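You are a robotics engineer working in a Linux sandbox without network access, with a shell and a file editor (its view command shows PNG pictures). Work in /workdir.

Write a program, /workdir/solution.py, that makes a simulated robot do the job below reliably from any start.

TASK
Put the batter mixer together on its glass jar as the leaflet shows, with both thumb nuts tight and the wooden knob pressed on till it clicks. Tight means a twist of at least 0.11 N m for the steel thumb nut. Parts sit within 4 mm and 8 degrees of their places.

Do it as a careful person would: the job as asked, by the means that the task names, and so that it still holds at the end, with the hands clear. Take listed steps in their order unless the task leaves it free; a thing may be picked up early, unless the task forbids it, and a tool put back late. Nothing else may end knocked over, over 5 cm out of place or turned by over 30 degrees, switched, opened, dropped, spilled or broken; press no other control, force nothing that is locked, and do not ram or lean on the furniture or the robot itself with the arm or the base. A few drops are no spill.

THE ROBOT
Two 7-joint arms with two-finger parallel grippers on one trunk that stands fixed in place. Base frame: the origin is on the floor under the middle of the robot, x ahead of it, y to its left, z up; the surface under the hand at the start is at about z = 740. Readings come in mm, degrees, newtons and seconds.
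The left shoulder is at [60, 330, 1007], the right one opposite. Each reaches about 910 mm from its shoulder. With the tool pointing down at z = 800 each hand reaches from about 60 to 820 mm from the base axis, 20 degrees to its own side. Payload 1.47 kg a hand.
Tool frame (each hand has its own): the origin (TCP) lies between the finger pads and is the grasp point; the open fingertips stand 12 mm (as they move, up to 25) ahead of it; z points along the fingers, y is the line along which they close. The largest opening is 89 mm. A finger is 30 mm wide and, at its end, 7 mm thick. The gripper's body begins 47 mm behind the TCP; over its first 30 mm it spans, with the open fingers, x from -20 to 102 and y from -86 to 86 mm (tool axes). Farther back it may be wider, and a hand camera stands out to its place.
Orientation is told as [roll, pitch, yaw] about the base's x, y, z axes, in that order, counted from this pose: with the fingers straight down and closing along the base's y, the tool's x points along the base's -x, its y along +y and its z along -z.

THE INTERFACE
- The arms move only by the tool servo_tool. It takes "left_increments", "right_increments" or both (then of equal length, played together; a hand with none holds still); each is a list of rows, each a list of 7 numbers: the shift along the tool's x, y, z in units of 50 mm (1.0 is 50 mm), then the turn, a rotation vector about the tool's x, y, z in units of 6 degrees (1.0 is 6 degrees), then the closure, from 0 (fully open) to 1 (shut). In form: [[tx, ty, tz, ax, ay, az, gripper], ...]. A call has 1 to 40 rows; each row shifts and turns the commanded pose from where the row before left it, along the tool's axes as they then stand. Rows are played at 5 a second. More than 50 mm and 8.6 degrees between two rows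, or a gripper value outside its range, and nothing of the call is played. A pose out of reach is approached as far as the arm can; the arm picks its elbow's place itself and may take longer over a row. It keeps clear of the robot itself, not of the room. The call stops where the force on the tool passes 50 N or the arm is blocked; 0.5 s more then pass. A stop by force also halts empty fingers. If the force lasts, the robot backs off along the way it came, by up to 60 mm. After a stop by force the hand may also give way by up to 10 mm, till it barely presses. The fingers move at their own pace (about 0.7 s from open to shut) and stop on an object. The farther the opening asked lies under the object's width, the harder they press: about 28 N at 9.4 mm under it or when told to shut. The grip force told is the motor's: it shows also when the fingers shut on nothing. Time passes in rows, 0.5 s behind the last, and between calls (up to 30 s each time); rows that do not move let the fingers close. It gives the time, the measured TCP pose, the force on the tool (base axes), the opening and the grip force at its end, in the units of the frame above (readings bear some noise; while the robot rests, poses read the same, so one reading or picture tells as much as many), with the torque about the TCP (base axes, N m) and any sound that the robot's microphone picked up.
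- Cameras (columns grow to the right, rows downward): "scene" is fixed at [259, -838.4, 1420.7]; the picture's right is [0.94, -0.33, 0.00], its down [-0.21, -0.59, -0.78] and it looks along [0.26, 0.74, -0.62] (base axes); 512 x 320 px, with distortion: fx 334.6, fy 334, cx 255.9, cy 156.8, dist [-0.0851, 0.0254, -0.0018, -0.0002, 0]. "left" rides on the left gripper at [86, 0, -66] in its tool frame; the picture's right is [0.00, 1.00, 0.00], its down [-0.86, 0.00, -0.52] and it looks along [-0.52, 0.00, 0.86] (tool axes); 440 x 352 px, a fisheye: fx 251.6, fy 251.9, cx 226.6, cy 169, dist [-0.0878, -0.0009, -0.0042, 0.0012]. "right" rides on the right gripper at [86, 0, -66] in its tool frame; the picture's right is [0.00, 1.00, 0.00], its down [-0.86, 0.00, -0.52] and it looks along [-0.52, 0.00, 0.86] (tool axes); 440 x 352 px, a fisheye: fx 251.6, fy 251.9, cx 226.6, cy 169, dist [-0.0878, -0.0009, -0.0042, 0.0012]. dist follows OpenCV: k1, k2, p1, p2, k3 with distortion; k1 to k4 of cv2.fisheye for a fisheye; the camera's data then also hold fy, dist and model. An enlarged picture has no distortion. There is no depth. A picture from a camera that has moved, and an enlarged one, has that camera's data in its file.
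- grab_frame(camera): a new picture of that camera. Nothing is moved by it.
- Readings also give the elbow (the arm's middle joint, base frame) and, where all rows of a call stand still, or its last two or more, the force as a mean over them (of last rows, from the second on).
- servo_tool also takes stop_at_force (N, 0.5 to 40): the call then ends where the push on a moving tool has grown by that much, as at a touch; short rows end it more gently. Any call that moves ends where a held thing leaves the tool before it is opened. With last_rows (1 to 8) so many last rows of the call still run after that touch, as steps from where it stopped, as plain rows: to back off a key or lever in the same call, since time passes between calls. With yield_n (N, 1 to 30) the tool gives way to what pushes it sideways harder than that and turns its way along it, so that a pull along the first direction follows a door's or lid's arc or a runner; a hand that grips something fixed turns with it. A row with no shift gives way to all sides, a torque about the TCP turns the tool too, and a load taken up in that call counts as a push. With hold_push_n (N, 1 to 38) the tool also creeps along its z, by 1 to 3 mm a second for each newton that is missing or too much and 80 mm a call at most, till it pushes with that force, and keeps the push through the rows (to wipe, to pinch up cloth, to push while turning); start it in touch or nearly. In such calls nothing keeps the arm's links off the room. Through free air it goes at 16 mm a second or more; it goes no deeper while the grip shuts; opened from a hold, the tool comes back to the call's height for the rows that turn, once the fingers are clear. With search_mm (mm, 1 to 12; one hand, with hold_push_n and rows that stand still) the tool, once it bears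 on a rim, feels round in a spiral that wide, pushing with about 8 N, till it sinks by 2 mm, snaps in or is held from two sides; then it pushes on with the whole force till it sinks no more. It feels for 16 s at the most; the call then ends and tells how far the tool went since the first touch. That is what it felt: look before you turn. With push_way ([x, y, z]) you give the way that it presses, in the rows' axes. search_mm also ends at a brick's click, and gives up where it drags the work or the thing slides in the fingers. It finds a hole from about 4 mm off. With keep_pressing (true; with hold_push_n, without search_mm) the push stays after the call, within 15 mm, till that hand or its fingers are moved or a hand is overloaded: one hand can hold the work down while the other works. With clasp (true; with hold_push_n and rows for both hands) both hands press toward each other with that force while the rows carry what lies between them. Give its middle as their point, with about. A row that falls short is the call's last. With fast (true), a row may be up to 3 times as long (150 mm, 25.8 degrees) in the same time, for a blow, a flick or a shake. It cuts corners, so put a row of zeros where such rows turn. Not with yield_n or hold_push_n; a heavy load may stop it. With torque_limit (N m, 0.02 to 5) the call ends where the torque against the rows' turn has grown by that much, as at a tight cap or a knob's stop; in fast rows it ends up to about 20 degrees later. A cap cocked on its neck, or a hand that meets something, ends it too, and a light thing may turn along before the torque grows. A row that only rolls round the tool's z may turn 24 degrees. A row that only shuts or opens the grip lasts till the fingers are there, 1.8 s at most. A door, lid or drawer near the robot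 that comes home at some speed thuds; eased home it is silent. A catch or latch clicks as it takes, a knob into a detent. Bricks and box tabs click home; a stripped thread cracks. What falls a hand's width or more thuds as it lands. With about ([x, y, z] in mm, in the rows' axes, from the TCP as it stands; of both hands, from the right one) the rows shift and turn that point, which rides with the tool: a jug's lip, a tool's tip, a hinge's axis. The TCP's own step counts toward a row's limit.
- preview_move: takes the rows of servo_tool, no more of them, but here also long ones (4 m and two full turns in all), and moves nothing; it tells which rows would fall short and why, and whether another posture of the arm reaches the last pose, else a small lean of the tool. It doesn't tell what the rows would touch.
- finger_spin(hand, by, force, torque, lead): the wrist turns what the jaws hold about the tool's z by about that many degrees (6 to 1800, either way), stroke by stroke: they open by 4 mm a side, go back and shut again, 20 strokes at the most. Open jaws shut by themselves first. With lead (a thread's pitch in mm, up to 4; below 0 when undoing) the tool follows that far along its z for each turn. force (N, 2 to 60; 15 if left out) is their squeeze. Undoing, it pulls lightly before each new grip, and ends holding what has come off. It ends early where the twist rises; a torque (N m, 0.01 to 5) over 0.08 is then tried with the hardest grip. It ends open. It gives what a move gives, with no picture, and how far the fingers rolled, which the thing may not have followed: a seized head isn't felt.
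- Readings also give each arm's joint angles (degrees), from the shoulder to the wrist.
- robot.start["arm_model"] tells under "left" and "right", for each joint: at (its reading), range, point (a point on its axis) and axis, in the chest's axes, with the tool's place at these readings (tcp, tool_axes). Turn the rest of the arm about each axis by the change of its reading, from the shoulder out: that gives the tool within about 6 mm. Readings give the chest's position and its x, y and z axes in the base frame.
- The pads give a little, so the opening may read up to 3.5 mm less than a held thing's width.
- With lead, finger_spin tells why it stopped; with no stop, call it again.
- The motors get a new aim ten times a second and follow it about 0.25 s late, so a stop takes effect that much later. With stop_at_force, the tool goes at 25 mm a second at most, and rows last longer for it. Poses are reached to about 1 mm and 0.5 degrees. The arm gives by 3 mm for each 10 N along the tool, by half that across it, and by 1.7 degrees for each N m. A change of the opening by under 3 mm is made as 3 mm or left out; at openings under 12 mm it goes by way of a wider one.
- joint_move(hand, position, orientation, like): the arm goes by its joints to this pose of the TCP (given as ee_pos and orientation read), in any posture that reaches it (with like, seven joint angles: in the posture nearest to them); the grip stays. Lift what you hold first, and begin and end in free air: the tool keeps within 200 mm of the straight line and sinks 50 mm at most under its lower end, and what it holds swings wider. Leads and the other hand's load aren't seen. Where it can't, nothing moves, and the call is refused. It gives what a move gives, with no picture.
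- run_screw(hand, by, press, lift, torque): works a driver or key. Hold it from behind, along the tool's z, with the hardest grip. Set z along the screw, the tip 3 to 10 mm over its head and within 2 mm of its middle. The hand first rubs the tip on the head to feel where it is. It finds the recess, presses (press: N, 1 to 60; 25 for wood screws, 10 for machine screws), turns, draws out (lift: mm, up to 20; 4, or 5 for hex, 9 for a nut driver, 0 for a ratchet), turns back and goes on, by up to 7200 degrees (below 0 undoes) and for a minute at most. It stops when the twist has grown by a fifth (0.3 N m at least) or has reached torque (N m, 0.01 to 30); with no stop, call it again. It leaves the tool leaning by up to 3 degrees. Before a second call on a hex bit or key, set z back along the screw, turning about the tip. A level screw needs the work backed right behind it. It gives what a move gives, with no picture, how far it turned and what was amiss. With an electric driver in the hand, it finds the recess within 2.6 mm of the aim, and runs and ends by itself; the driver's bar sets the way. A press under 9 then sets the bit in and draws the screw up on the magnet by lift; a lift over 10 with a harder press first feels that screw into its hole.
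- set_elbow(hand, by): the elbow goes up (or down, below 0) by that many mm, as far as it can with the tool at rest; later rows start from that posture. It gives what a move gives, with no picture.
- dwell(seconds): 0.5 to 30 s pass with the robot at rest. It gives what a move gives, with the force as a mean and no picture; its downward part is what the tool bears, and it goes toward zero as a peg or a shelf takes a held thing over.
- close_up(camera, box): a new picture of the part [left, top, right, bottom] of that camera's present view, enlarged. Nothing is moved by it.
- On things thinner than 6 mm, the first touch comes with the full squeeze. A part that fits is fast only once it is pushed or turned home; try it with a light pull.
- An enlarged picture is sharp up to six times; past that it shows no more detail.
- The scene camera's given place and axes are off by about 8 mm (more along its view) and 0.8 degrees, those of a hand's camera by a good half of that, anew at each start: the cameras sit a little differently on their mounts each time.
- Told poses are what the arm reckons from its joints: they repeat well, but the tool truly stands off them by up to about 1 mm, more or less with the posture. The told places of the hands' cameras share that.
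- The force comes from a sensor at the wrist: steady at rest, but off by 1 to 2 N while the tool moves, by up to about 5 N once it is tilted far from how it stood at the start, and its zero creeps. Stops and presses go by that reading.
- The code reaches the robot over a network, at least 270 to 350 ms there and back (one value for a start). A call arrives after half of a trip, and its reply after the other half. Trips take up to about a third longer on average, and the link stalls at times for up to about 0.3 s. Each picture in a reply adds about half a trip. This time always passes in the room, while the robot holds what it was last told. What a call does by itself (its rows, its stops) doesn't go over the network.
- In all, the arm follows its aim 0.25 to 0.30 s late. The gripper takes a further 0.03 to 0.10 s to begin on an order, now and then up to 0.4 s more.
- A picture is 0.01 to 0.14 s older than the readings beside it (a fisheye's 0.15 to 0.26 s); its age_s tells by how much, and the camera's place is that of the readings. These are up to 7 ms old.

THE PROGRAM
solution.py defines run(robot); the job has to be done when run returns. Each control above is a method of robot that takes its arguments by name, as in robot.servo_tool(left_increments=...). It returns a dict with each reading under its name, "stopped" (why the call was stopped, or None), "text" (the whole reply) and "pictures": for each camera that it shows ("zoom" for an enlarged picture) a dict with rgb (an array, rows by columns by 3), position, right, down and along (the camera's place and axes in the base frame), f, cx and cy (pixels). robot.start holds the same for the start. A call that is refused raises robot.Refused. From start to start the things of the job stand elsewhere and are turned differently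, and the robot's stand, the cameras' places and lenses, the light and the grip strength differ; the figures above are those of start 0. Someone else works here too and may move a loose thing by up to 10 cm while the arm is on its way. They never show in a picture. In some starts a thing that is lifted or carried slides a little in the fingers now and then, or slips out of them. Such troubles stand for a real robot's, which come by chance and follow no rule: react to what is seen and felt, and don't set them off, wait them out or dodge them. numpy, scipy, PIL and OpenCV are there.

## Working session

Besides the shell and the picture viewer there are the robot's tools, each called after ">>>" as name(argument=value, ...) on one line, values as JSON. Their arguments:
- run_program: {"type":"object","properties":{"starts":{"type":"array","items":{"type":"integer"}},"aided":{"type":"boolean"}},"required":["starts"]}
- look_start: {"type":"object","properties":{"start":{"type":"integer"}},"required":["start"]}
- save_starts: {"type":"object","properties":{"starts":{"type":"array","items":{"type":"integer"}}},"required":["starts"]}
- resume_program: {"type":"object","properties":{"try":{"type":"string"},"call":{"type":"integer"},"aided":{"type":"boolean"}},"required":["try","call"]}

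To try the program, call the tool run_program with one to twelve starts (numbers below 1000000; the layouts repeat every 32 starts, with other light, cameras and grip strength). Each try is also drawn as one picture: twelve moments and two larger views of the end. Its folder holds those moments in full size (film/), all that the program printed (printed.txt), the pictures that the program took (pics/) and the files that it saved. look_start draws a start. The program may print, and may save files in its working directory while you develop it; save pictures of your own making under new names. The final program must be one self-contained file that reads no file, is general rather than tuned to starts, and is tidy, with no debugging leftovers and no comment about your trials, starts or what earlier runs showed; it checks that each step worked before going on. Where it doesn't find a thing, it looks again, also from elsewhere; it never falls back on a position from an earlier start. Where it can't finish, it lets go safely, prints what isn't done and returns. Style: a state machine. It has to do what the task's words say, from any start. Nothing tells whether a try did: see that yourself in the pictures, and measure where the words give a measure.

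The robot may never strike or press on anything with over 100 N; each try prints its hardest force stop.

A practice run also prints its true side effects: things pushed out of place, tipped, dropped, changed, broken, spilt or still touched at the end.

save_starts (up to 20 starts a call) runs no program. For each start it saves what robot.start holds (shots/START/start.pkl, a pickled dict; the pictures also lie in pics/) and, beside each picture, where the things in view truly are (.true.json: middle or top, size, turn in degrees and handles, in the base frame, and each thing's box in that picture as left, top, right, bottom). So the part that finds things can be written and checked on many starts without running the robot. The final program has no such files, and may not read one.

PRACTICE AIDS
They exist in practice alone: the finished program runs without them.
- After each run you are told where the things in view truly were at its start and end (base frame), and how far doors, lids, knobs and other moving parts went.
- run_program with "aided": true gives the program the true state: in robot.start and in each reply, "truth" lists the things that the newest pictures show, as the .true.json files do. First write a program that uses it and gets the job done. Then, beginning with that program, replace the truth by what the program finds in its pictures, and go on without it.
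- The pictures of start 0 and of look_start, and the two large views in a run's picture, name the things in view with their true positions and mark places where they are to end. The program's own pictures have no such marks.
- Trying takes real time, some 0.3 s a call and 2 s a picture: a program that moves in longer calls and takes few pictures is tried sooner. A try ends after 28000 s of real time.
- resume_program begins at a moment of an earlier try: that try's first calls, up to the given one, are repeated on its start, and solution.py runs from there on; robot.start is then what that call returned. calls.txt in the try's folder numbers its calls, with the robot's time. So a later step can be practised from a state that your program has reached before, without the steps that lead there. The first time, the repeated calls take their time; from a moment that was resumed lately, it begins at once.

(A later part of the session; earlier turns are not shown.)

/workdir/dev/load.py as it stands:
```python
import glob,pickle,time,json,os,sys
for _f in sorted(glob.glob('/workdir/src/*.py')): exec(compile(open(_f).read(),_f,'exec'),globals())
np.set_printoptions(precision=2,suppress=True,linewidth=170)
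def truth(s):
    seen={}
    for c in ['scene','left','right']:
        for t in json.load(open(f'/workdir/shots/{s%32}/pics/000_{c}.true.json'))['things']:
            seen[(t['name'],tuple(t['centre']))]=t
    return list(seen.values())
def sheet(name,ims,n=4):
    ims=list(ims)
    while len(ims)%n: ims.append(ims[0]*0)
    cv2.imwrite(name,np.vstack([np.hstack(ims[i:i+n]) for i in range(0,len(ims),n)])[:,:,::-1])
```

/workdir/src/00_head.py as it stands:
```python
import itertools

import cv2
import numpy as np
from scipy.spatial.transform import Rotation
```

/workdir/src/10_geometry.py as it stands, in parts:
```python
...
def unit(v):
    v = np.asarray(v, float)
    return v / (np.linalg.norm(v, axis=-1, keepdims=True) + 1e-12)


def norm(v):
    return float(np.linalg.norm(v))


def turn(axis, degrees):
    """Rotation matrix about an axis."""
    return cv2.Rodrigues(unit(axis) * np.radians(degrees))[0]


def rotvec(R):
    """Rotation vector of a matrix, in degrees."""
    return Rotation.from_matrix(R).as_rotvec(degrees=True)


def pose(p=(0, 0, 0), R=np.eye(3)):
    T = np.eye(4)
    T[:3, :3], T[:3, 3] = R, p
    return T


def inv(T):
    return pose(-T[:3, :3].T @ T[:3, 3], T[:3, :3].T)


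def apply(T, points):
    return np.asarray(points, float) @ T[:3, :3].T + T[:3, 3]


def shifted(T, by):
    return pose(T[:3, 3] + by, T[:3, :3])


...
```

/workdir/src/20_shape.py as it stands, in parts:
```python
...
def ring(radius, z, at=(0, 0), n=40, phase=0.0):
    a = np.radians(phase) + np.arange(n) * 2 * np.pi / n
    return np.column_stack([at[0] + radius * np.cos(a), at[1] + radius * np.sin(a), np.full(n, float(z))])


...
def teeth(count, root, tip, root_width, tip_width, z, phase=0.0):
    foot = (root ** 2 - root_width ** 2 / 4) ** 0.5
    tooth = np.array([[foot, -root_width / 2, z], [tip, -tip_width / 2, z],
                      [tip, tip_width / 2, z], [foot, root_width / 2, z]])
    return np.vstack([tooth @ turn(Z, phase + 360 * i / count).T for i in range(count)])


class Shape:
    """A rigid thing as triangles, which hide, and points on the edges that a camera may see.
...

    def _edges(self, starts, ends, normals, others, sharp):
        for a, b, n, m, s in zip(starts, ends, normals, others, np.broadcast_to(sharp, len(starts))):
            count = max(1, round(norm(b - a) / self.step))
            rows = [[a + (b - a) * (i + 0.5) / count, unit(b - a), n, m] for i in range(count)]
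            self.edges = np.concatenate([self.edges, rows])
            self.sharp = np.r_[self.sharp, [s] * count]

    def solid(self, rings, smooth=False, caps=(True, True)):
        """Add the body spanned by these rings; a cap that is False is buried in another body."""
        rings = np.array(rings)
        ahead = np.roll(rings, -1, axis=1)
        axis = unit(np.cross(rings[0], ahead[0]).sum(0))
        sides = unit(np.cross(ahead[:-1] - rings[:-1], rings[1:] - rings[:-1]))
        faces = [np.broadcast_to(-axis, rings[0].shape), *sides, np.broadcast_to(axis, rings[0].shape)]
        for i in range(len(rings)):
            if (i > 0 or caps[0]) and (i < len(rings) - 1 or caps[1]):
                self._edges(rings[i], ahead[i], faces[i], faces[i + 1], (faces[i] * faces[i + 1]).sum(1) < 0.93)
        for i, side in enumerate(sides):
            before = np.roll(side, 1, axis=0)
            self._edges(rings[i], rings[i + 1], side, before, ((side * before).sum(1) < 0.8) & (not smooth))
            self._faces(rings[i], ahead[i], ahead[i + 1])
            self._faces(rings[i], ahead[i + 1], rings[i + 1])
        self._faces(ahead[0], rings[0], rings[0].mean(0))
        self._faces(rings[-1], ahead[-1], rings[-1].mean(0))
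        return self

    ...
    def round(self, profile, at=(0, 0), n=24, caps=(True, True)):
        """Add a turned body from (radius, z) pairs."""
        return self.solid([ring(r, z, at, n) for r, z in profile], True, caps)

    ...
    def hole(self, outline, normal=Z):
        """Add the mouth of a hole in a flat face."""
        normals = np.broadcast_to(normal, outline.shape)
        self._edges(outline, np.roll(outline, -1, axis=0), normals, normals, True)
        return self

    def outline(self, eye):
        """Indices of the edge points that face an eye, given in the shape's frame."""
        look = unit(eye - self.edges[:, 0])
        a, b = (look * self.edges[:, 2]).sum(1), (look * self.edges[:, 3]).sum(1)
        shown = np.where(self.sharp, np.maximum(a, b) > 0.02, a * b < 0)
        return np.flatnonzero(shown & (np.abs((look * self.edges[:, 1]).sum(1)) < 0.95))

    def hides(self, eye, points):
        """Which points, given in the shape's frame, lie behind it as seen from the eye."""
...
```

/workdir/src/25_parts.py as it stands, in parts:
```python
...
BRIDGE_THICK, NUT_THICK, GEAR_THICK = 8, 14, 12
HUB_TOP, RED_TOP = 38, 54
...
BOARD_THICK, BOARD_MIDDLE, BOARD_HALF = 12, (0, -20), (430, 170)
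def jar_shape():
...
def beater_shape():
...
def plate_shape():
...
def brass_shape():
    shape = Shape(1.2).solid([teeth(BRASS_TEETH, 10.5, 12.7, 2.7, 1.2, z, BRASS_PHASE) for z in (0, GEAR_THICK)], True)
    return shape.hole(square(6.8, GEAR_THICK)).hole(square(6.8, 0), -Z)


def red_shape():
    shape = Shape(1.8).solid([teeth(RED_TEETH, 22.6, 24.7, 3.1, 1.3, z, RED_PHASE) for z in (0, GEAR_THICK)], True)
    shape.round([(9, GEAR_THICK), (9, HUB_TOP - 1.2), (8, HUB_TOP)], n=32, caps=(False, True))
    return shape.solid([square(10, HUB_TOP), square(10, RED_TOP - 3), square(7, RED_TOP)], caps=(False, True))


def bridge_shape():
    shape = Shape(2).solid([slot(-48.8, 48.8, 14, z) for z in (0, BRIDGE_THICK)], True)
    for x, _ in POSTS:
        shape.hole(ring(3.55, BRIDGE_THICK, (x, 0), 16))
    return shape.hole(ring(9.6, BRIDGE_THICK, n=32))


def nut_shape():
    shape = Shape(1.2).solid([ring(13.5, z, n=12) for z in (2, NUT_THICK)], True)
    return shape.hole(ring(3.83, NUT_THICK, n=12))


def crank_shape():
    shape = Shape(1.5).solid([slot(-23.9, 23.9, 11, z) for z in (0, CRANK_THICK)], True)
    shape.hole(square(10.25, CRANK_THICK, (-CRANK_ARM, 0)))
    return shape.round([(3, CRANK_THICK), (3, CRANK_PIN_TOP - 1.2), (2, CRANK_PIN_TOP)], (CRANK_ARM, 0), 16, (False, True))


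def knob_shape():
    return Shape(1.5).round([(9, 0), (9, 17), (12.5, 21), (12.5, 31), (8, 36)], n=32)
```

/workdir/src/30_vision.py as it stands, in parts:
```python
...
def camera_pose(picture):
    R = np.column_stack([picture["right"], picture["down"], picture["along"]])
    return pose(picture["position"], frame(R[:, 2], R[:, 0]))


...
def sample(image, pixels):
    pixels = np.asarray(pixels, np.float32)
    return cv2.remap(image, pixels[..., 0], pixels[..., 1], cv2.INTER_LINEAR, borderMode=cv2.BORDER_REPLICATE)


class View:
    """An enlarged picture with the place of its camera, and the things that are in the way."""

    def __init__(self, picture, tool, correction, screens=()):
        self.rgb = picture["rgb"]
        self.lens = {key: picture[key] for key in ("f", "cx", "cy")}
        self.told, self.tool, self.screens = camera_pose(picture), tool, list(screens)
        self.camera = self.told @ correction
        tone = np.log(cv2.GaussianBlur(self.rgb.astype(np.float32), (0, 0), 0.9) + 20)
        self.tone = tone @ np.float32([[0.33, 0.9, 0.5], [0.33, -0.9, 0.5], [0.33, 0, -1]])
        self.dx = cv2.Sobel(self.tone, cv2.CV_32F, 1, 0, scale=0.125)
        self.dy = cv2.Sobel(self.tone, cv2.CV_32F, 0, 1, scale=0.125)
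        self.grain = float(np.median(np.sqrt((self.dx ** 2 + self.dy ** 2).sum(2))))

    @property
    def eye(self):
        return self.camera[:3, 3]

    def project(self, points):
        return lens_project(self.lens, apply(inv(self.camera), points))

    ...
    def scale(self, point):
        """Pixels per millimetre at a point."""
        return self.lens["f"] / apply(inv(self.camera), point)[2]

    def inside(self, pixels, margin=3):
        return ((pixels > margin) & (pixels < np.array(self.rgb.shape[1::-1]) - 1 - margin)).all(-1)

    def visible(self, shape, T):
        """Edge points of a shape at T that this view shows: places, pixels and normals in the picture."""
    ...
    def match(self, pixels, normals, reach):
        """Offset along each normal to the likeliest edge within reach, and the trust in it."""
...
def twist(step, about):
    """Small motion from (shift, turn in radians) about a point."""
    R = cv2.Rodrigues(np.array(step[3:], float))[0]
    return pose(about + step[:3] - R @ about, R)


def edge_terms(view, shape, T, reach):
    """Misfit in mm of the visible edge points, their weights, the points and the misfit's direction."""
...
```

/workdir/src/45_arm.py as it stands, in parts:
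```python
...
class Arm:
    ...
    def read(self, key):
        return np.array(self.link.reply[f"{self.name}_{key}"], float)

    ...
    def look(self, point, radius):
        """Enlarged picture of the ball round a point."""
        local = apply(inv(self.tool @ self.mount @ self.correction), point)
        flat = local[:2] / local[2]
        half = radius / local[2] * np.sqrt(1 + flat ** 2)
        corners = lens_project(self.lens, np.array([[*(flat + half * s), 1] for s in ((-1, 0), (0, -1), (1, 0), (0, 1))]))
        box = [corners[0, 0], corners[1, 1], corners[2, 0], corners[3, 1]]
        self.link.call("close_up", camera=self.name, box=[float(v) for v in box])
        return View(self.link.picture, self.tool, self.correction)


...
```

View /workdir/dev/m.png

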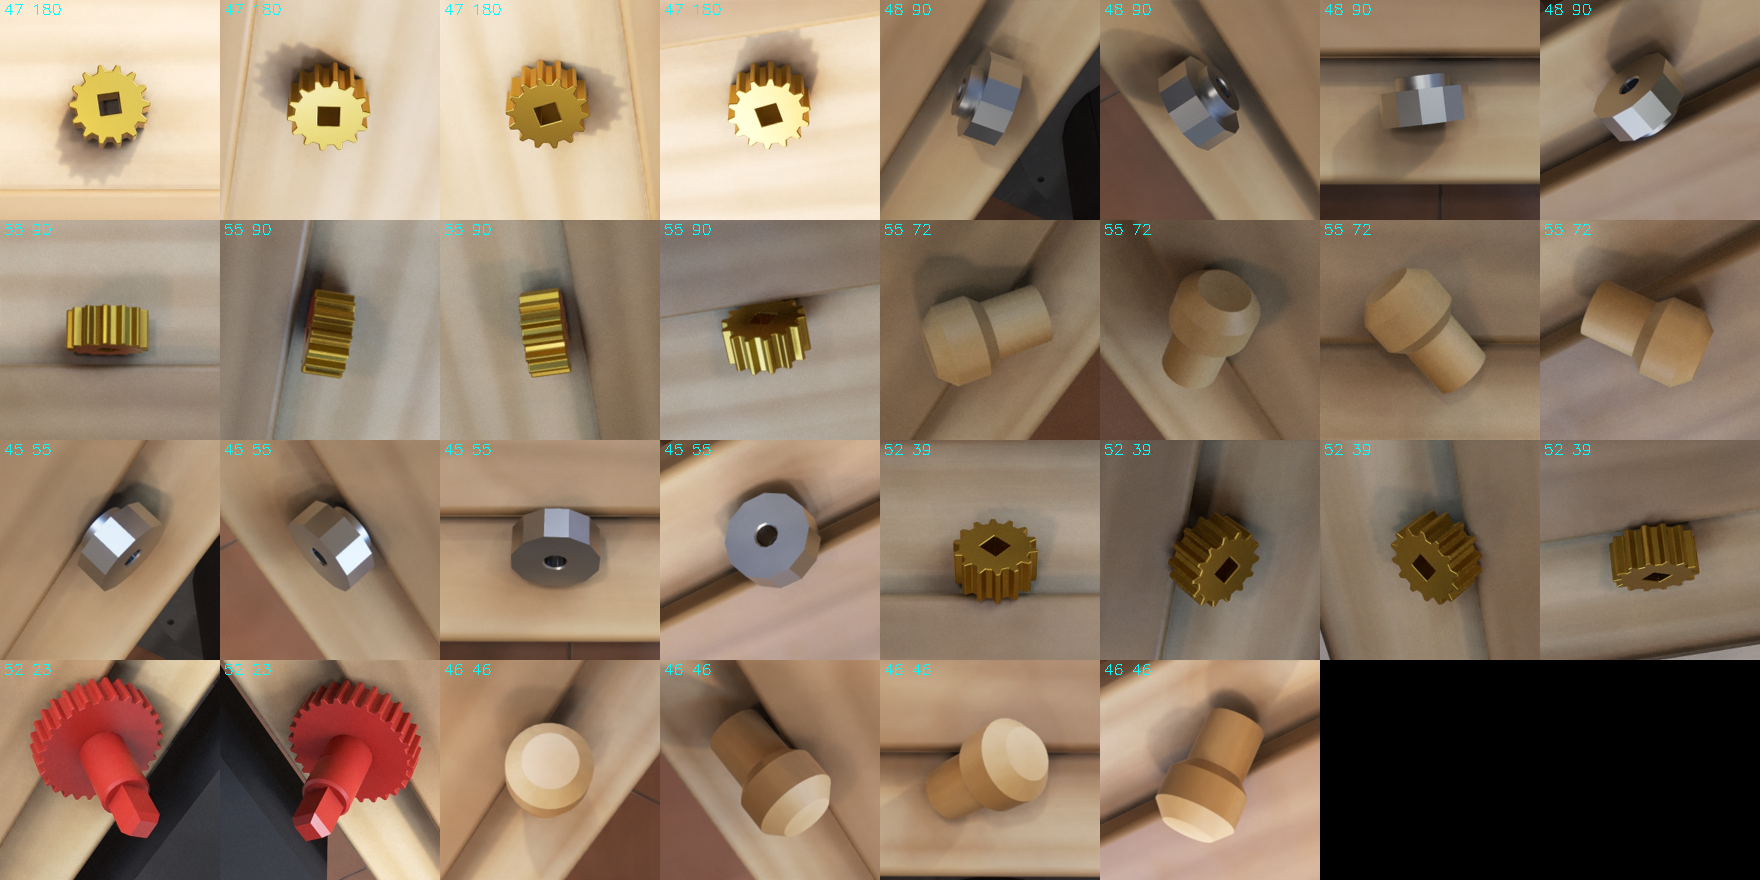

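```bash
cd /workdir
cat > dev/t_mos.py <<'EOF'
exec(open('/workdir/dev/load.py').read())
ims=[]
for s in (47,55,52,45):
    d=pickle.load(open(f'runs/008_start{s}/out.pkl','rb'))
    M=np.zeros((750,1250,3),np.uint8)
    for h,(x,y),p,tool in d['tiles']:
        v=View(p,tool,np.eye(4));g=np.arange(250)-124.5
        U,V=np.meshgrid(-g,-g);P=np.stack([x+V,y+U,0*U+763],-1);u=v.project(P)
        im=sample(v.rgb,u);im[~v.inside(u,0)]=0
        M[765-x:765-x+250,500-y:500-y+250]=im
    ims.append(cv2.resize(M,None,fx=.72,fy=.72,interpolation=cv2.INTER_AREA))
print([round(p['f']) for h,_,p,_ in d['tiles']])
sheet('dev/m.png',ims,2)
EOF
python3 dev/t_mos.py
```

```text
[495, 462, 510, 514, 469, 502, 502, 468, 515, 495, 463, 511, 516, 467, 502]
```

View /workdir/dev/m.png

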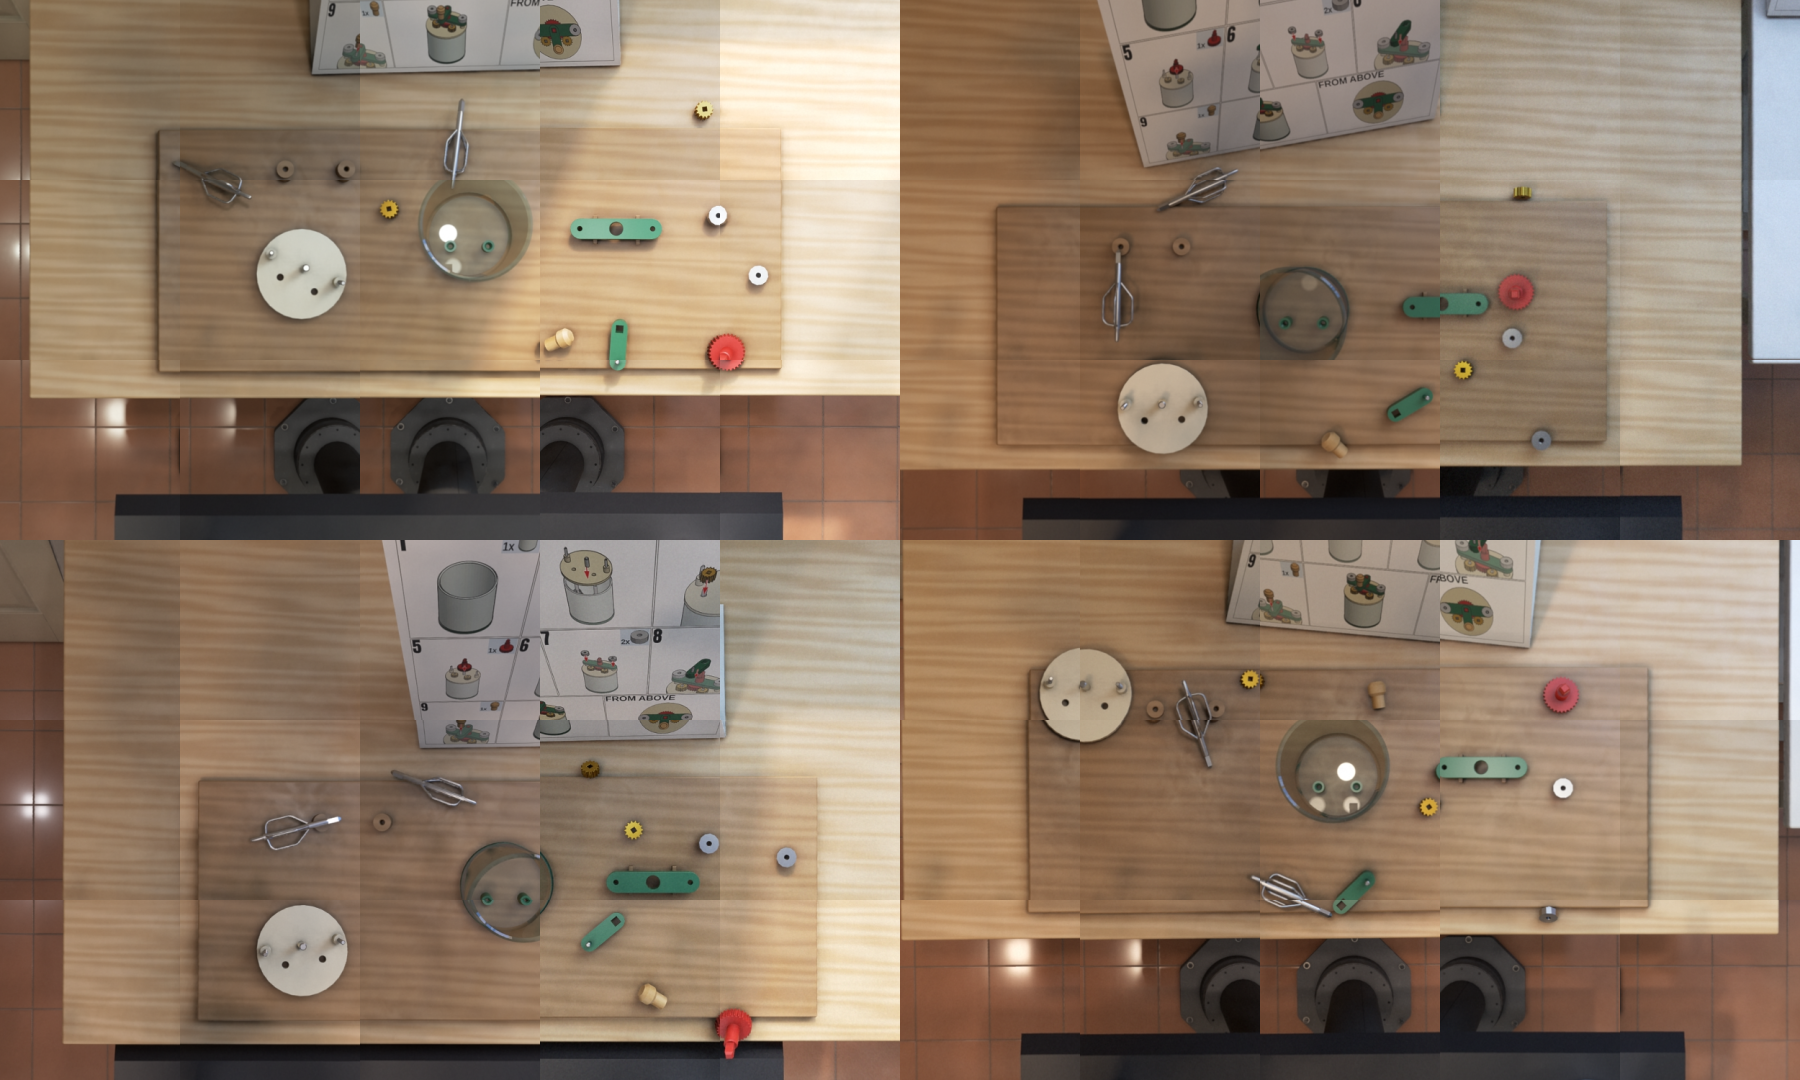

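```bash
cd /workdir && python3 - <<'EOF'
s=open('src/25_parts.py').read()
s=s.replace('''    shape = Shape(1.2).solid([ring(13.5, z, n=12) for z in (2, NUT_THICK)], True)
    return shape.hole(ring(3.83, NUT_THICK, n=12))
''','''    shape = Shape(1.2).solid([ring(13.5, z, n=12) for z in (4, NUT_THICK)]).round([(7, 0), (7, 4)], caps=(True, False))
    return shape.hole(ring(3.83, NUT_THICK, n=12)).hole(ring(3.83, 0, n=12), -Z)
''')
s+='''

def drum(radius):
    """A gear's wheel without its teeth."""
    return Shape(1.5).round([(radius, 0), (radius, GEAR_THICK)], n=32)


def attitudes(tilts, bearings, spins=(0,)):
    """Rotations that tip z by each tilt towards each of so many bearings, after each spin about z."""
    return [turn(Z, 360 * i / bearings) @ turn(Y, tilt) @ turn(Z, spin)
            for tilt in tilts for i in range(bearings if tilt % 180 else 1) for spin in spins]


class Kind:
    """What is known of one kind of part.

    core: height of its middle on its own axis. lies: the ways in which it is looked for.
    rough: a plainer shape for the first fit. spins: turns about its axis that are tried after that.
    """

    def __init__(self, name, shape, colour, core, lies, rough=None, spins=(0,)):
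        self.name, self.shape, self.colour, self.lies, self.spins = name, shape, colour, lies, spins
        self.rough = rough or shape
        self.core = np.array([0.0, 0.0, core])
        self.cloud = shape.edges[:, 0]
        self.radius = float(np.linalg.norm(self.cloud - self.core, axis=1).max())


def make_kit():
    level = attitudes([0], 1, range(0, 360, 6))
    any_side = attitudes([0, 180], 1) + attitudes([20, 160], 8) + attitudes([40, 60, 80, 100, 120, 140], 18)
    one_side = attitudes([0], 1) + attitudes([20], 8) + attitudes([40, 60, 85], 18)
    kinds = [
        Kind("jar", jar_shape(), None, 12, level),
        Kind("beater", beater_shape(), "grey", 63, attitudes([92, 106], 72, (0, 45)), spins=range(0, 90, 15)),
        Kind("plate", plate_shape(), "grey", 6, level),
        Kind("brass gear", brass_shape(), "yellow", 6, one_side, drum(12), np.arange(0, 180, 180 / 28)),
        Kind("red gear", red_shape(), "red", 9, one_side, drum(23.7).round([(9, GEAR_THICK), (9, HUB_TOP)]),
             np.arange(0, 90, 90 / 28)),
        Kind("bridge", bridge_shape(), "green", 4, level[:30]),
        Kind("thumb nut", nut_shape(), "grey", 8, any_side, spins=range(0, 30, 6)),
        Kind("crank", crank_shape(), "green", 9,
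             [turn(Z, yaw) @ turn(Y, tilt) for yaw in range(0, 360, 10) for tilt in (0, 22, -22)]),
        Kind("knob", knob_shape(), "wood", 20, attitudes([0, 180], 1) + attitudes([25], 8) + attitudes([50, 80, 110], 24)),
    ]
    return {kind.name: kind for kind in kinds}
'''
open('src/25_parts.py','w').write(s)

s=open('src/30_vision.py').read()
s=s.replace('''class View:''','''def tones(rgb):
    """Brightness, red against green and yellow against blue, on a scale that shadows only shift."""
    log = np.log(cv2.GaussianBlur(rgb.astype(np.float32), (0, 0), 0.9) + 20)
    return log @ np.float32([[0.33, 0.9, 0.5], [0.33, -0.9, 0.5], [0.33, 0, -1]])


def slopes(tone):
    dx, dy = cv2.Sobel(tone, cv2.CV_32F, 1, 0, scale=0.125), cv2.Sobel(tone, cv2.CV_32F, 0, 1, scale=0.125)
    return dx, dy, float(np.median(np.sqrt((dx ** 2 + dy ** 2).sum(2))))


def edge_maps(tone, spread):
    """For each of eight directions, from 0 to 1, whether an edge lies across it within `spread` pixels."""
    dx, dy, grain = slopes(tone)
    total = (dx ** 2 + dy ** 2).sum(2) + 1e-12
    disc = cv2.getStructuringElement(cv2.MORPH_ELLIPSE, (2 * spread + 1,) * 2)
    maps = []
    for a in np.arange(8, dtype=np.float32) * np.float32(np.pi / 8):
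        across = ((dx * np.cos(a) + dy * np.sin(a)) ** 2).sum(2)
        strength = across / (across + min(0.008 + 2.5 * grain, 0.035) ** 2) * (across / total) ** 3
        maps.append(cv2.GaussianBlur(cv2.dilate(strength, disc), (0, 0), 0.4 + 0.5 * spread))
    return np.array(maps)


def stencil(pixels, normals, count):
    """(direction, row, column) of some edge points, picked so that no one direction outweighs the rest."""
    ways = np.round(np.arctan2(normals[:, 1], normals[:, 0]) / (np.pi / 8)).astype(int) % 8
    share = np.cumsum(np.bincount(ways, minlength=8)[ways] ** -0.5)
    picked = np.searchsorted(share, (np.arange(count) + 0.5) / count * share[-1])
    return np.column_stack([ways[picked], np.round(pixels[picked, ::-1]).astype(int)])


def slide(maps, points, height, width):
    """Mean of the maps under a stencil, for each shift of it over a window."""
    total = np.zeros((height, width), np.uint16)
    for layer, row, column in points:
        total += maps[layer, row:row + height, column:column + width]
    return total / np.float32(255 * len(points))


class View:''')
s=s.replace('''        tone = np.log(cv2.GaussianBlur(self.rgb.astype(np.float32), (0, 0), 0.9) + 20)
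        self.tone = tone @ np.float32([[0.33, 0.9, 0.5], [0.33, -0.9, 0.5], [0.33, 0, -1]])
        self.dx = cv2.Sobel(self.tone, cv2.CV_32F, 1, 0, scale=0.125)
        self.dy = cv2.Sobel(self.tone, cv2.CV_32F, 0, 1, scale=0.125)
        self.grain = float(np.median(np.sqrt((self.dx ** 2 + self.dy ** 2).sum(2))))
''','''        self.tone = tones(self.rgb)
        self.dx, self.dy, self.grain = slopes(self.tone)
''')
s+='''

def agreement(views, shape, T):
    """Share of the visible edge points that lie on an edge of the pictures."""
    hits = []
    for view in views:
        _, pixels, normals = view.visible(shape, T)
        if len(pixels):
            offsets, trust = view.match(pixels, normals, 2.5)
            hits.append(trust * np.exp(-(offsets / max(1.2, 0.25 * view.scale(T[:3, 3]))) ** 2))
    hits = np.concatenate(hits or [[]])
    return float(hits.sum() / (len(hits) + 10))


def refine(views, shape, T, reaches=(2, 1.4, 1, 0.7, 0.5, 0.4), hold=None):
    """Pose at which a shape lies on the edges of the views.

    hold is (pose, six spreads in mm and degrees along and about that pose's axes): what is known beforehand.
    """
    for reach in reaches:
        middle = apply(T, shape.middle)
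        H, g = np.diag([0.3] * 3 + [60.0] * 3) / reach ** 2, np.zeros(6)
        for view in views:
            misfit, weight, points, slope = edge_terms(view, shape, T, reach)
            J = np.hstack([slope, np.cross(points - middle, slope)])
            weight = weight * 0.3 / max(0.15, reach / 2) ** 2
            H, g = H + J.T @ (J * weight[:, None]), g + J.T @ (weight * misfit)
        if hold is not None:
            known, spread = hold
            axes = np.kron(np.eye(2), known[:3, :3])
            firm = axes @ np.diag(np.r_[spread[:3], np.radians(spread[3:])] ** -2.0) @ axes.T
            off = np.r_[apply(known, shape.middle) - middle, np.radians(rotvec(known[:3, :3] @ T[:3, :3].T))]
            H, g = H + firm, g + firm @ off
        T = twist(np.linalg.solve(H, g), middle) @ T
    return T


def sweep(views, shape, core, rotations, centre, span, keep):
    """The best few of the poses with these rotations whose core lies within span (x, y, z) of centre."""
    pitch = max(0.7, float(np.prod(span) / 700) ** (1 / 3))
    grid = np.array(list(itertools.product(*[np.arange(-(s // pitch), s // pitch + 1) * pitch for s in span])))
    sheets = []
    for view in views:
        zoom = min(1.0, 1.5 / pitch / view.scale(centre))
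        tone = cv2.resize(view.tone, None, fx=zoom, fy=zoom, interpolation=cv2.INTER_AREA)
        moves = np.round((view.project(centre + grid) - view.project(centre)) * zoom).astype(int)
        pad = int(np.abs(moves).max()) + 1
        maps = np.pad(edge_maps(tone, 1), ((0, 0), (pad, pad + 1), (pad, pad + 1)), constant_values=0.1)
        sheets.append((view, zoom, pad, (maps * 255).astype(np.uint8), moves + pad))
    found = []
    for R in rotations:
        T, score = pose(centre - R @ core, R), np.zeros(len(grid))
        for view, zoom, pad, maps, moves in sheets:
            _, pixels, normals = view.visible(shape, T)
            if len(pixels) > 10:
                fit = slide(maps, stencil((pixels + 0.5) * zoom - 0.5, normals, 80), 2 * pad + 1, 2 * pad + 1)
                score += fit[moves[:, 1], moves[:, 0]]
        found.append((score.max(), shifted(T, grid[score.argmax()])))
    return [T for _, T in sorted(found, key=lambda f: -f[0])[:keep]]


def best_fit(views, shape, starts, **options):
    """(agreement, pose) of the best of the fits from several starts."""
    fits = [refine(views, shape, T, **options) for T in starts]
    return max(((agreement(views, shape, T), T) for T in fits), key=lambda fit: fit[0])


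def best_spin(views, kind, T, hold=None):
    """Fit of the full shape, from a pose that is right but for the turn about the part's axis."""
    turned = sorted((T @ pose(R=turn(Z, spin)) for spin in kind.spins), key=lambda S: -agreement(views, kind.shape, S))
    fits = []
    for S in turned[:4]:
        known = hold and (hold[0] @ inv(T) @ S, hold[1])
        fits.append(best_fit(views, kind.shape, [S], reaches=(0.8, 0.6, 0.5, 0.4, 0.3), hold=known))
    return max(fits, key=lambda fit: fit[0])


def recognise(views, kind, centre, span=(14, 14, 16), rotations=None):
    """(agreement, pose) of a part that lies anyhow near a place."""
    starts = sweep(views, kind.rough, kind.core, kind.lies if rotations is None else rotations, centre, span, 8)
    fits = [best_fit(views, kind.rough, [T], reaches=(3, 2, 2, 1.5, 1, 1, 0.7)) for T in starts]
    fits.sort(key=lambda fit: -fit[0])
    return max((best_spin(views, kind, T) for _, T in fits[:2]), key=lambda fit: fit[0])


def calibrate(views, shape, T):
    """The camera's true place on its mount, as a correction, from many views of one thing at rest."""
    correction = inv(views[0].told) @ views[0].camera
    size = 12 + 3 * len(views)
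    firm = np.r_[[1e-3] * 3, [1] * 3, [4.0 ** -2] * 3, [0.008 ** -2] * 3, [0.25 ** -2] * (size - 12)]
    strays = np.zeros((len(views), 3))
    for reach in (6, 5, 4, 3, 2, 1.5, 1, 0.7, 0.5, 0.5):
        H = np.diag(firm)
        g = -firm * np.r_[np.zeros(6), correction[:3, 3], np.radians(rotvec(correction[:3, :3])), strays.ravel()]
        for i, view in enumerate(views):
            view.camera = shifted(view.told @ correction, strays[i])
            misfit, weight, points, slope = edge_terms(view, shape, T, reach)
            R, J = view.camera[:3, :3], np.zeros((len(misfit), size))
            J[:, :12] = np.hstack([slope, np.cross(points - T[:3, 3], slope), -slope @ R, -np.cross(points - view.eye, slope) @ R])
            J[:, 12 + 3 * i:15 + 3 * i] = -slope
            weight = weight * 0.3 / max(0.15, reach / 2) ** 2
            H, g = H + J.T @ (J * weight[:, None]), g + J.T @ (weight * misfit)
        step = np.linalg.solve(H, g)
        T, correction = twist(step[:6], T[:3, 3]) @ T, correction @ twist(step[6:12], np.zeros(3))
        strays += step[12:].reshape(-1, 3)
    return correction, T, float(np.abs(strays).max())
'''
open('src/30_vision.py','w').write(s)
s=open('src/20_shape.py').read()
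s=s.replace('''    def _edges(self, starts''','''    @functools.cached_property
    def middle(self):
        return self.edges[:, 0].mean(0)

    def _edges(self, starts''')
s=s.replace("((side * before).sum(1) < 0.8) & (not smooth)","not smooth")
s=s.replace('''            before = np.roll(side, 1, axis=0)
            self._edges(rings[i], rings[i + 1], side, before, not smooth)''','''            self._edges(rings[i], rings[i + 1], side, np.roll(side, 1, axis=0), not smooth)''')
open('src/20_shape.py','w').write(s)
s=open('src/00_head.py').read().replace('import itertools','import functools\nimport itertools');open('src/00_head.py','w').write(s)
EOF
cat > src/35_survey.py <<'EOF'
# ---------------------------------------------------------------- the table from above

MAP_CORNER, MAP_SIZE, MAP_PAD = np.array([110.0, -660.0]), (800, 1320), 80
TILES = [(x, y) for i, y in enumerate((500, 250, 0, -250, -500)) for x in (265, 515, 765)[::1 - 2 * (i % 2)]]
TILE_HALF = 160


def ramp(value, low, high):
    return np.clip((value - low) / (high - low), 0, 1)


def colour_evidence(colour, tone, wood):
    """From 0 to 1, how well each pixel has that colour, judged against the wood's."""
    red, yellow = tone[..., 1] - wood[1], tone[..., 2] - wood[2]
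    not_green = ramp(red, -0.45, -0.3)
    if colour == "red":
        return ramp(red - 0.3 * np.maximum(yellow, 0), 0.12, 0.35)
    if colour == "green":
        return ramp(-red, 0.25, 0.45)
    if colour == "yellow":
        return ramp(yellow - 1.2 * red, 0.12, 0.4) * not_green
    if colour == "grey":
        return ramp(-yellow, 0.06, 0.22) * not_green * ramp(-red, -0.1, 0)
    return ramp(yellow, -0.15, -0.02) * ramp(-np.abs(red), -0.25, -0.15) * ramp(-yellow, -0.5, -0.3)


def map_cells(tile):
    """The tile's slice of the map, and the xy of its cells. The map has a cell a millimetre, rows along x."""
    low = np.maximum(np.array(tile) - TILE_HALF - MAP_CORNER, 0).astype(int)
    high = np.minimum(np.array(tile) + TILE_HALF - MAP_CORNER, MAP_SIZE).astype(int)
    part = np.s_[low[0]:high[0], low[1]:high[1]]
    return part, np.moveaxis(np.mgrid[part], 0, -1) + MAP_CORNER


class Survey:
    """Pictures of the table, tile by tile, and where in them the parts seem to lie."""

    def __init__(self, table):
        self.table, self.level = table, table + 22
        self.views, self.stencils, self.edges = {}, {}, None

    def add(self, tile, view):
        self.views[tile], self.edges = view, None

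    def flat(self, tile, z):
        part, xy = map_cells(tile)
        view = self.views[tile]
        pixels = view.project(np.dstack([xy, np.full(xy.shape[:2], z)]))
        return part, sample(view.tone, pixels), view.inside(pixels, 1)

    def wood(self, tile):
        """The wood's tone as this tile's camera sees it."""
        lens = self.views[tile].name
        return np.median([np.median(view.tone[::8, ::8], axis=(0, 1))
                          for view in self.views.values() if view.name == lens], axis=0)

    def colour_map(self, colour, z):
        total, count = np.zeros(MAP_SIZE, np.float32), np.full(MAP_SIZE, 1e-6, np.float32)
        for tile in self.views:
            part, tone, seen = self.flat(tile, z)
            total[part] += colour_evidence(colour, tone, self.wood(tile)) * seen
            count[part] += seen
        return total / count

    def edge_map(self):
        if self.edges is None:
            self.edges = np.zeros((8, *MAP_SIZE), np.float32)
            for tile in self.views:
                part, tone, seen = self.flat(tile, self.level)
                self.edges[(slice(None), *part)] = np.maximum(self.edges[(slice(None), *part)], edge_maps(tone, 1) * seen)
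        return self.edges

    def top_stencil(self, kind, R):
        """Edge points of a part as seen from above, then points inside (layer 8) and round it (layer 9)."""
        shape, T = kind.rough, pose(-R @ kind.core, R)
        eye = apply(inv(T), [0.01, 0.02, 400])
        edges = shape.edges[shape.outline(eye)]
        edges = edges[~shape.hides(eye, edges[:, 0])]
        points, along = apply(T, edges[:, 0]), edges[:, 1] @ R.T
        low = np.abs(points[:, 2]) < 24
        rows = stencil(points[low][:, [1, 0]] + MAP_PAD, along[low][:, :2] * [1, -1], 60)
        if kind.colour is None:
            return rows
        body = np.zeros((2 * MAP_PAD, 2 * MAP_PAD), np.uint8)
        for corners in np.round(apply(T, shape.triangles)[..., [1, 0]] + MAP_PAD).astype(np.int32):
            cv2.fillConvexPoly(body, corners, 1)
        depth, away = cv2.distanceTransform(body, cv2.DIST_L2, 3), cv2.distanceTransform(1 - body, cv2.DIST_L2, 3)
        for layer, cells, count in ((8, depth > 2, 24), (9, (away > 7) & (away < 9), 8 * (kind.colour != "wood"))):
            cells = np.argwhere(cells)
            cells = cells[np.linspace(0, len(cells) - 1, count).astype(int)]
            rows = np.vstack([rows, np.column_stack([np.full(count, layer), cells])])
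        return rows

    def spots(self, kind, allowed, count):
        """The likeliest places of a kind of part, as (score, xy, rotation), among the allowed cells."""
        if kind.name not in self.stencils:
            self.stencils[kind.name] = [self.top_stencil(kind, R) for R in kind.lies]
        colour = self.colour_map(kind.colour, self.level) if kind.colour else np.zeros(MAP_SIZE, np.float32)
        maps = np.concatenate([self.edge_map(), [colour, 1 - colour]])
        maps = np.pad((maps * 255).astype(np.uint8), ((0, 0), (MAP_PAD, MAP_PAD), (MAP_PAD, MAP_PAD)))
        left, top, width, height = cv2.boundingRect(allowed.astype(np.uint8))
        best, which = np.zeros((height, width), np.float32), np.zeros((height, width), int)
        for i, points in enumerate(self.stencils[kind.name]):
            score = slide(maps[:, top:, left:], points, height, width)
            which[score > best] = i
            best = np.maximum(best, score)
        best *= allowed[top:top + height, left:left + width]
        if kind.colour:
            best *= 0.5 + 0.5 * ramp(cv2.dilate(cv2.blur(colour, (5, 5)), np.ones((15, 15)))[top:top + height, left:left + width], 0.1, 0.6)
        spots = []
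        for _ in range(count):
            row, column = np.unravel_index(best.argmax(), best.shape)
            spots.append((float(best[row, column]), MAP_CORNER + [top + row, left + column], kind.lies[which[row, column]]))
            cv2.circle(best, (int(column), int(row)), int(max(18, 0.55 * kind.radius)), 0, -1)
        return spots

    def leaflet(self, jar):
        """Ends of the leaflet's lower edge, or None."""
        paper = cv2.morphologyEx((self.colour_map("grey", self.table) > 0.5).astype(np.uint8), cv2.MORPH_OPEN, np.ones((13, 13)))
        local = (map_xy() - jar[:2, 3]) @ jar[:2, :2]
        paper[(local[..., 1] < BOARD_MIDDLE[1] + BOARD_HALF[1] - 20) | (np.abs(local[..., 0]) > BOARD_HALF[0])] = 0
        count, labels, stats, _ = cv2.connectedComponentsWithStats(paper)
        wide = [i for i in range(1, count) if stats[i, cv2.CC_STAT_WIDTH] > 200]
        if not wide:
            return None
        hull = cv2.convexHull(np.argwhere(np.isin(labels, wide)).astype(np.int32))
        hull = cv2.approxPolyDP(hull, 5, True)[:, 0] + MAP_CORNER
        sides = [(a, b) for a, b in zip(hull, np.roll(hull, -1, axis=0)) if abs(b[1] - a[1]) > 200]
        return min(sides, key=lambda side: side[0][0] + side[1][0]) if sides else None


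def map_xy():
    return np.moveaxis(np.mgrid[:MAP_SIZE[0], :MAP_SIZE[1]], 0, -1) + MAP_CORNER
EOF
python3 - <<'EOF'
s=open('/workdir/src/30_vision.py').read()
s=s.replace('''    def __init__(self, picture, tool, correction, screens=()):
        self.rgb = picture["rgb"]''','''    def __init__(self, picture, name, correction, screens=()):
        self.name, self.rgb = name, picture["rgb"]''').replace('''self.told, self.tool, self.screens = camera_pose(picture), tool, list(screens)''','''self.told, self.screens = camera_pose(picture), list(screens)''')
open('/workdir/src/30_vision.py','w').write(s)
s=open('/workdir/src/45_arm.py').read().replace('View(self.link.picture, self.tool, self.correction)','View(self.link.picture, self.name, self.correction)');open('/workdir/src/45_arm.py','w').write(s)
EOF
cat > dev/t_det.py <<'EOF'
exec(open('/workdir/dev/load.py').read())
t0=time.time();K=make_kit();print('kit',time.time()-t0)
NM={'jar':'jar','beater':'beater','plate':'plate','brass gear':'brass','red gear':'red','bridge':'bridge','thumb nut':'nut','crank':'green crank','knob':'knob'}
st={}
for f in sys.argv[1:]:
    d=pickle.load(open(f+'/out.pkl','rb'));S=Survey(740);S.stencils=st;t0=time.time()
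    for h,tile,p,tool in d['tiles']: S.add(tile,View(p,h,np.eye(4)))
    xy=map_xy();line=f[-8:]
    allowed=(xy[...,0]<700)&(xy[...,0]>300)&(abs(xy[...,1])<300)
    for n,k in K.items():
        tt=[t for t in d['truth'] if NM[n] in t['name']]
        sp=S.spots(k,allowed,len(tt)+1)
        es=[min(norm(s[1]-t['centre'][:2]) for t in tt) for s in sp]
        bad=any(e>14 for e in es[:-1])
        line+=f" | {'**' if bad else ''}{n[:5]} "+','.join(f'{s[0]*100:.0f}'+(f'({e:.0f})' if bad else '') for s,e in zip(sp,es))
        if n=='jar':
            J=pose([*sp[0][1],752],sp[0][2]);loc=(xy-J[:2,3])@J[:2,:2]
            allowed=(abs(loc[...,0])<540)&(loc[...,1]>-240)&(loc[...,1]<300)
            L=S.leaflet(J)
            lt=[t for t in d['truth'] if 'leaf' in t['name']]
            if L is not None:
                a,b=L;nrm=unit([b[1]-a[1],a[0]-b[0]]);nrm*=np.sign(nrm[0])
                allowed&=~(((xy-a)@nrm>-8)&(abs((xy-(a+b)/2)@unit(b-a))<norm(b-a)/2+60))
                if lt:
                    t=lt[0];R=turn(Z,t['yaw']);e=[apply(inv(pose(t['centre'],R)),[*p,873])[:2]+[0,96.5] for p in L];line+=f' L{np.round(e).astype(int).tolist()}'
                else: line+=f' L{norm(a-b):.0f}'
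            else: line+=' **NOLEAF'
    print(line,f'{time.time()-t0:.0f}s')
EOF
python3 dev/t_det.py runs/008_start*
```

```text
kit 0.14256691932678223
_start45 | jar 68,39 L[[-202, 1], [103, 9]] | beate 88,82,66 | plate 74,55 | brass 89,86,40 | red g 89,49 | **bridg 49(269),49(216) | **thumb 87(6),75(298),72(384) | crank 80,61 | **knob 82(308),71(179) 8s
_start46 | jar 79,36 L[[-98, 2], [205, 4]] | beate 77,75,63 | plate 81,45 | brass 91,87,47 | red g 90,45 | bridg 78,56 | thumb 85,84,68 | crank 83,78 | **knob 75(450),74(362) 7s
_start47 | **jar 79(243),69(4) L[[-214, -1], [187, 6]] | beate 81,70,61 | plate 86,51 | **brass 90(4),47(22),42(244) | **red g 26(739),26(183) | bridg 73,54 | **thumb 73(375),66(529),65(362) | crank 85,71 | knob 80,80 9s
_start48 | **jar 77(295),72(5) L[[-488, -705], [161, -682]] | **beate 46(622),41(656),39(494) | **plate 33(581),31(619) | **brass 27(428),25(448),25(519) | **red g 23(308),23(351) | **bridg 18(227),15(393) | **thumb 67(6),54(161),54(162) | **crank 18(138),18(111) | **knob 65(354),59(365) 7s
_start52 | jar 81,75 L[[-213, -6], [210, 2]] | beate 86,79,65 | plate 83,42 | brass 90,86,42 | red g 88,62 | bridg 86,54 | thumb 91,90,66 | crank 82,77 | **knob 81(445),72(4) 6s
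_start55 | **jar 79(238),78(9) L[[-202, -3], [179, -8]] | beate 83,62,61 | plate 73,46 | brass 92,85,42 | red g 88,42 | bridg 72,57 | thumb 87,81,67 | crank 86,78 | **knob 70(213),69(3) 5s
```

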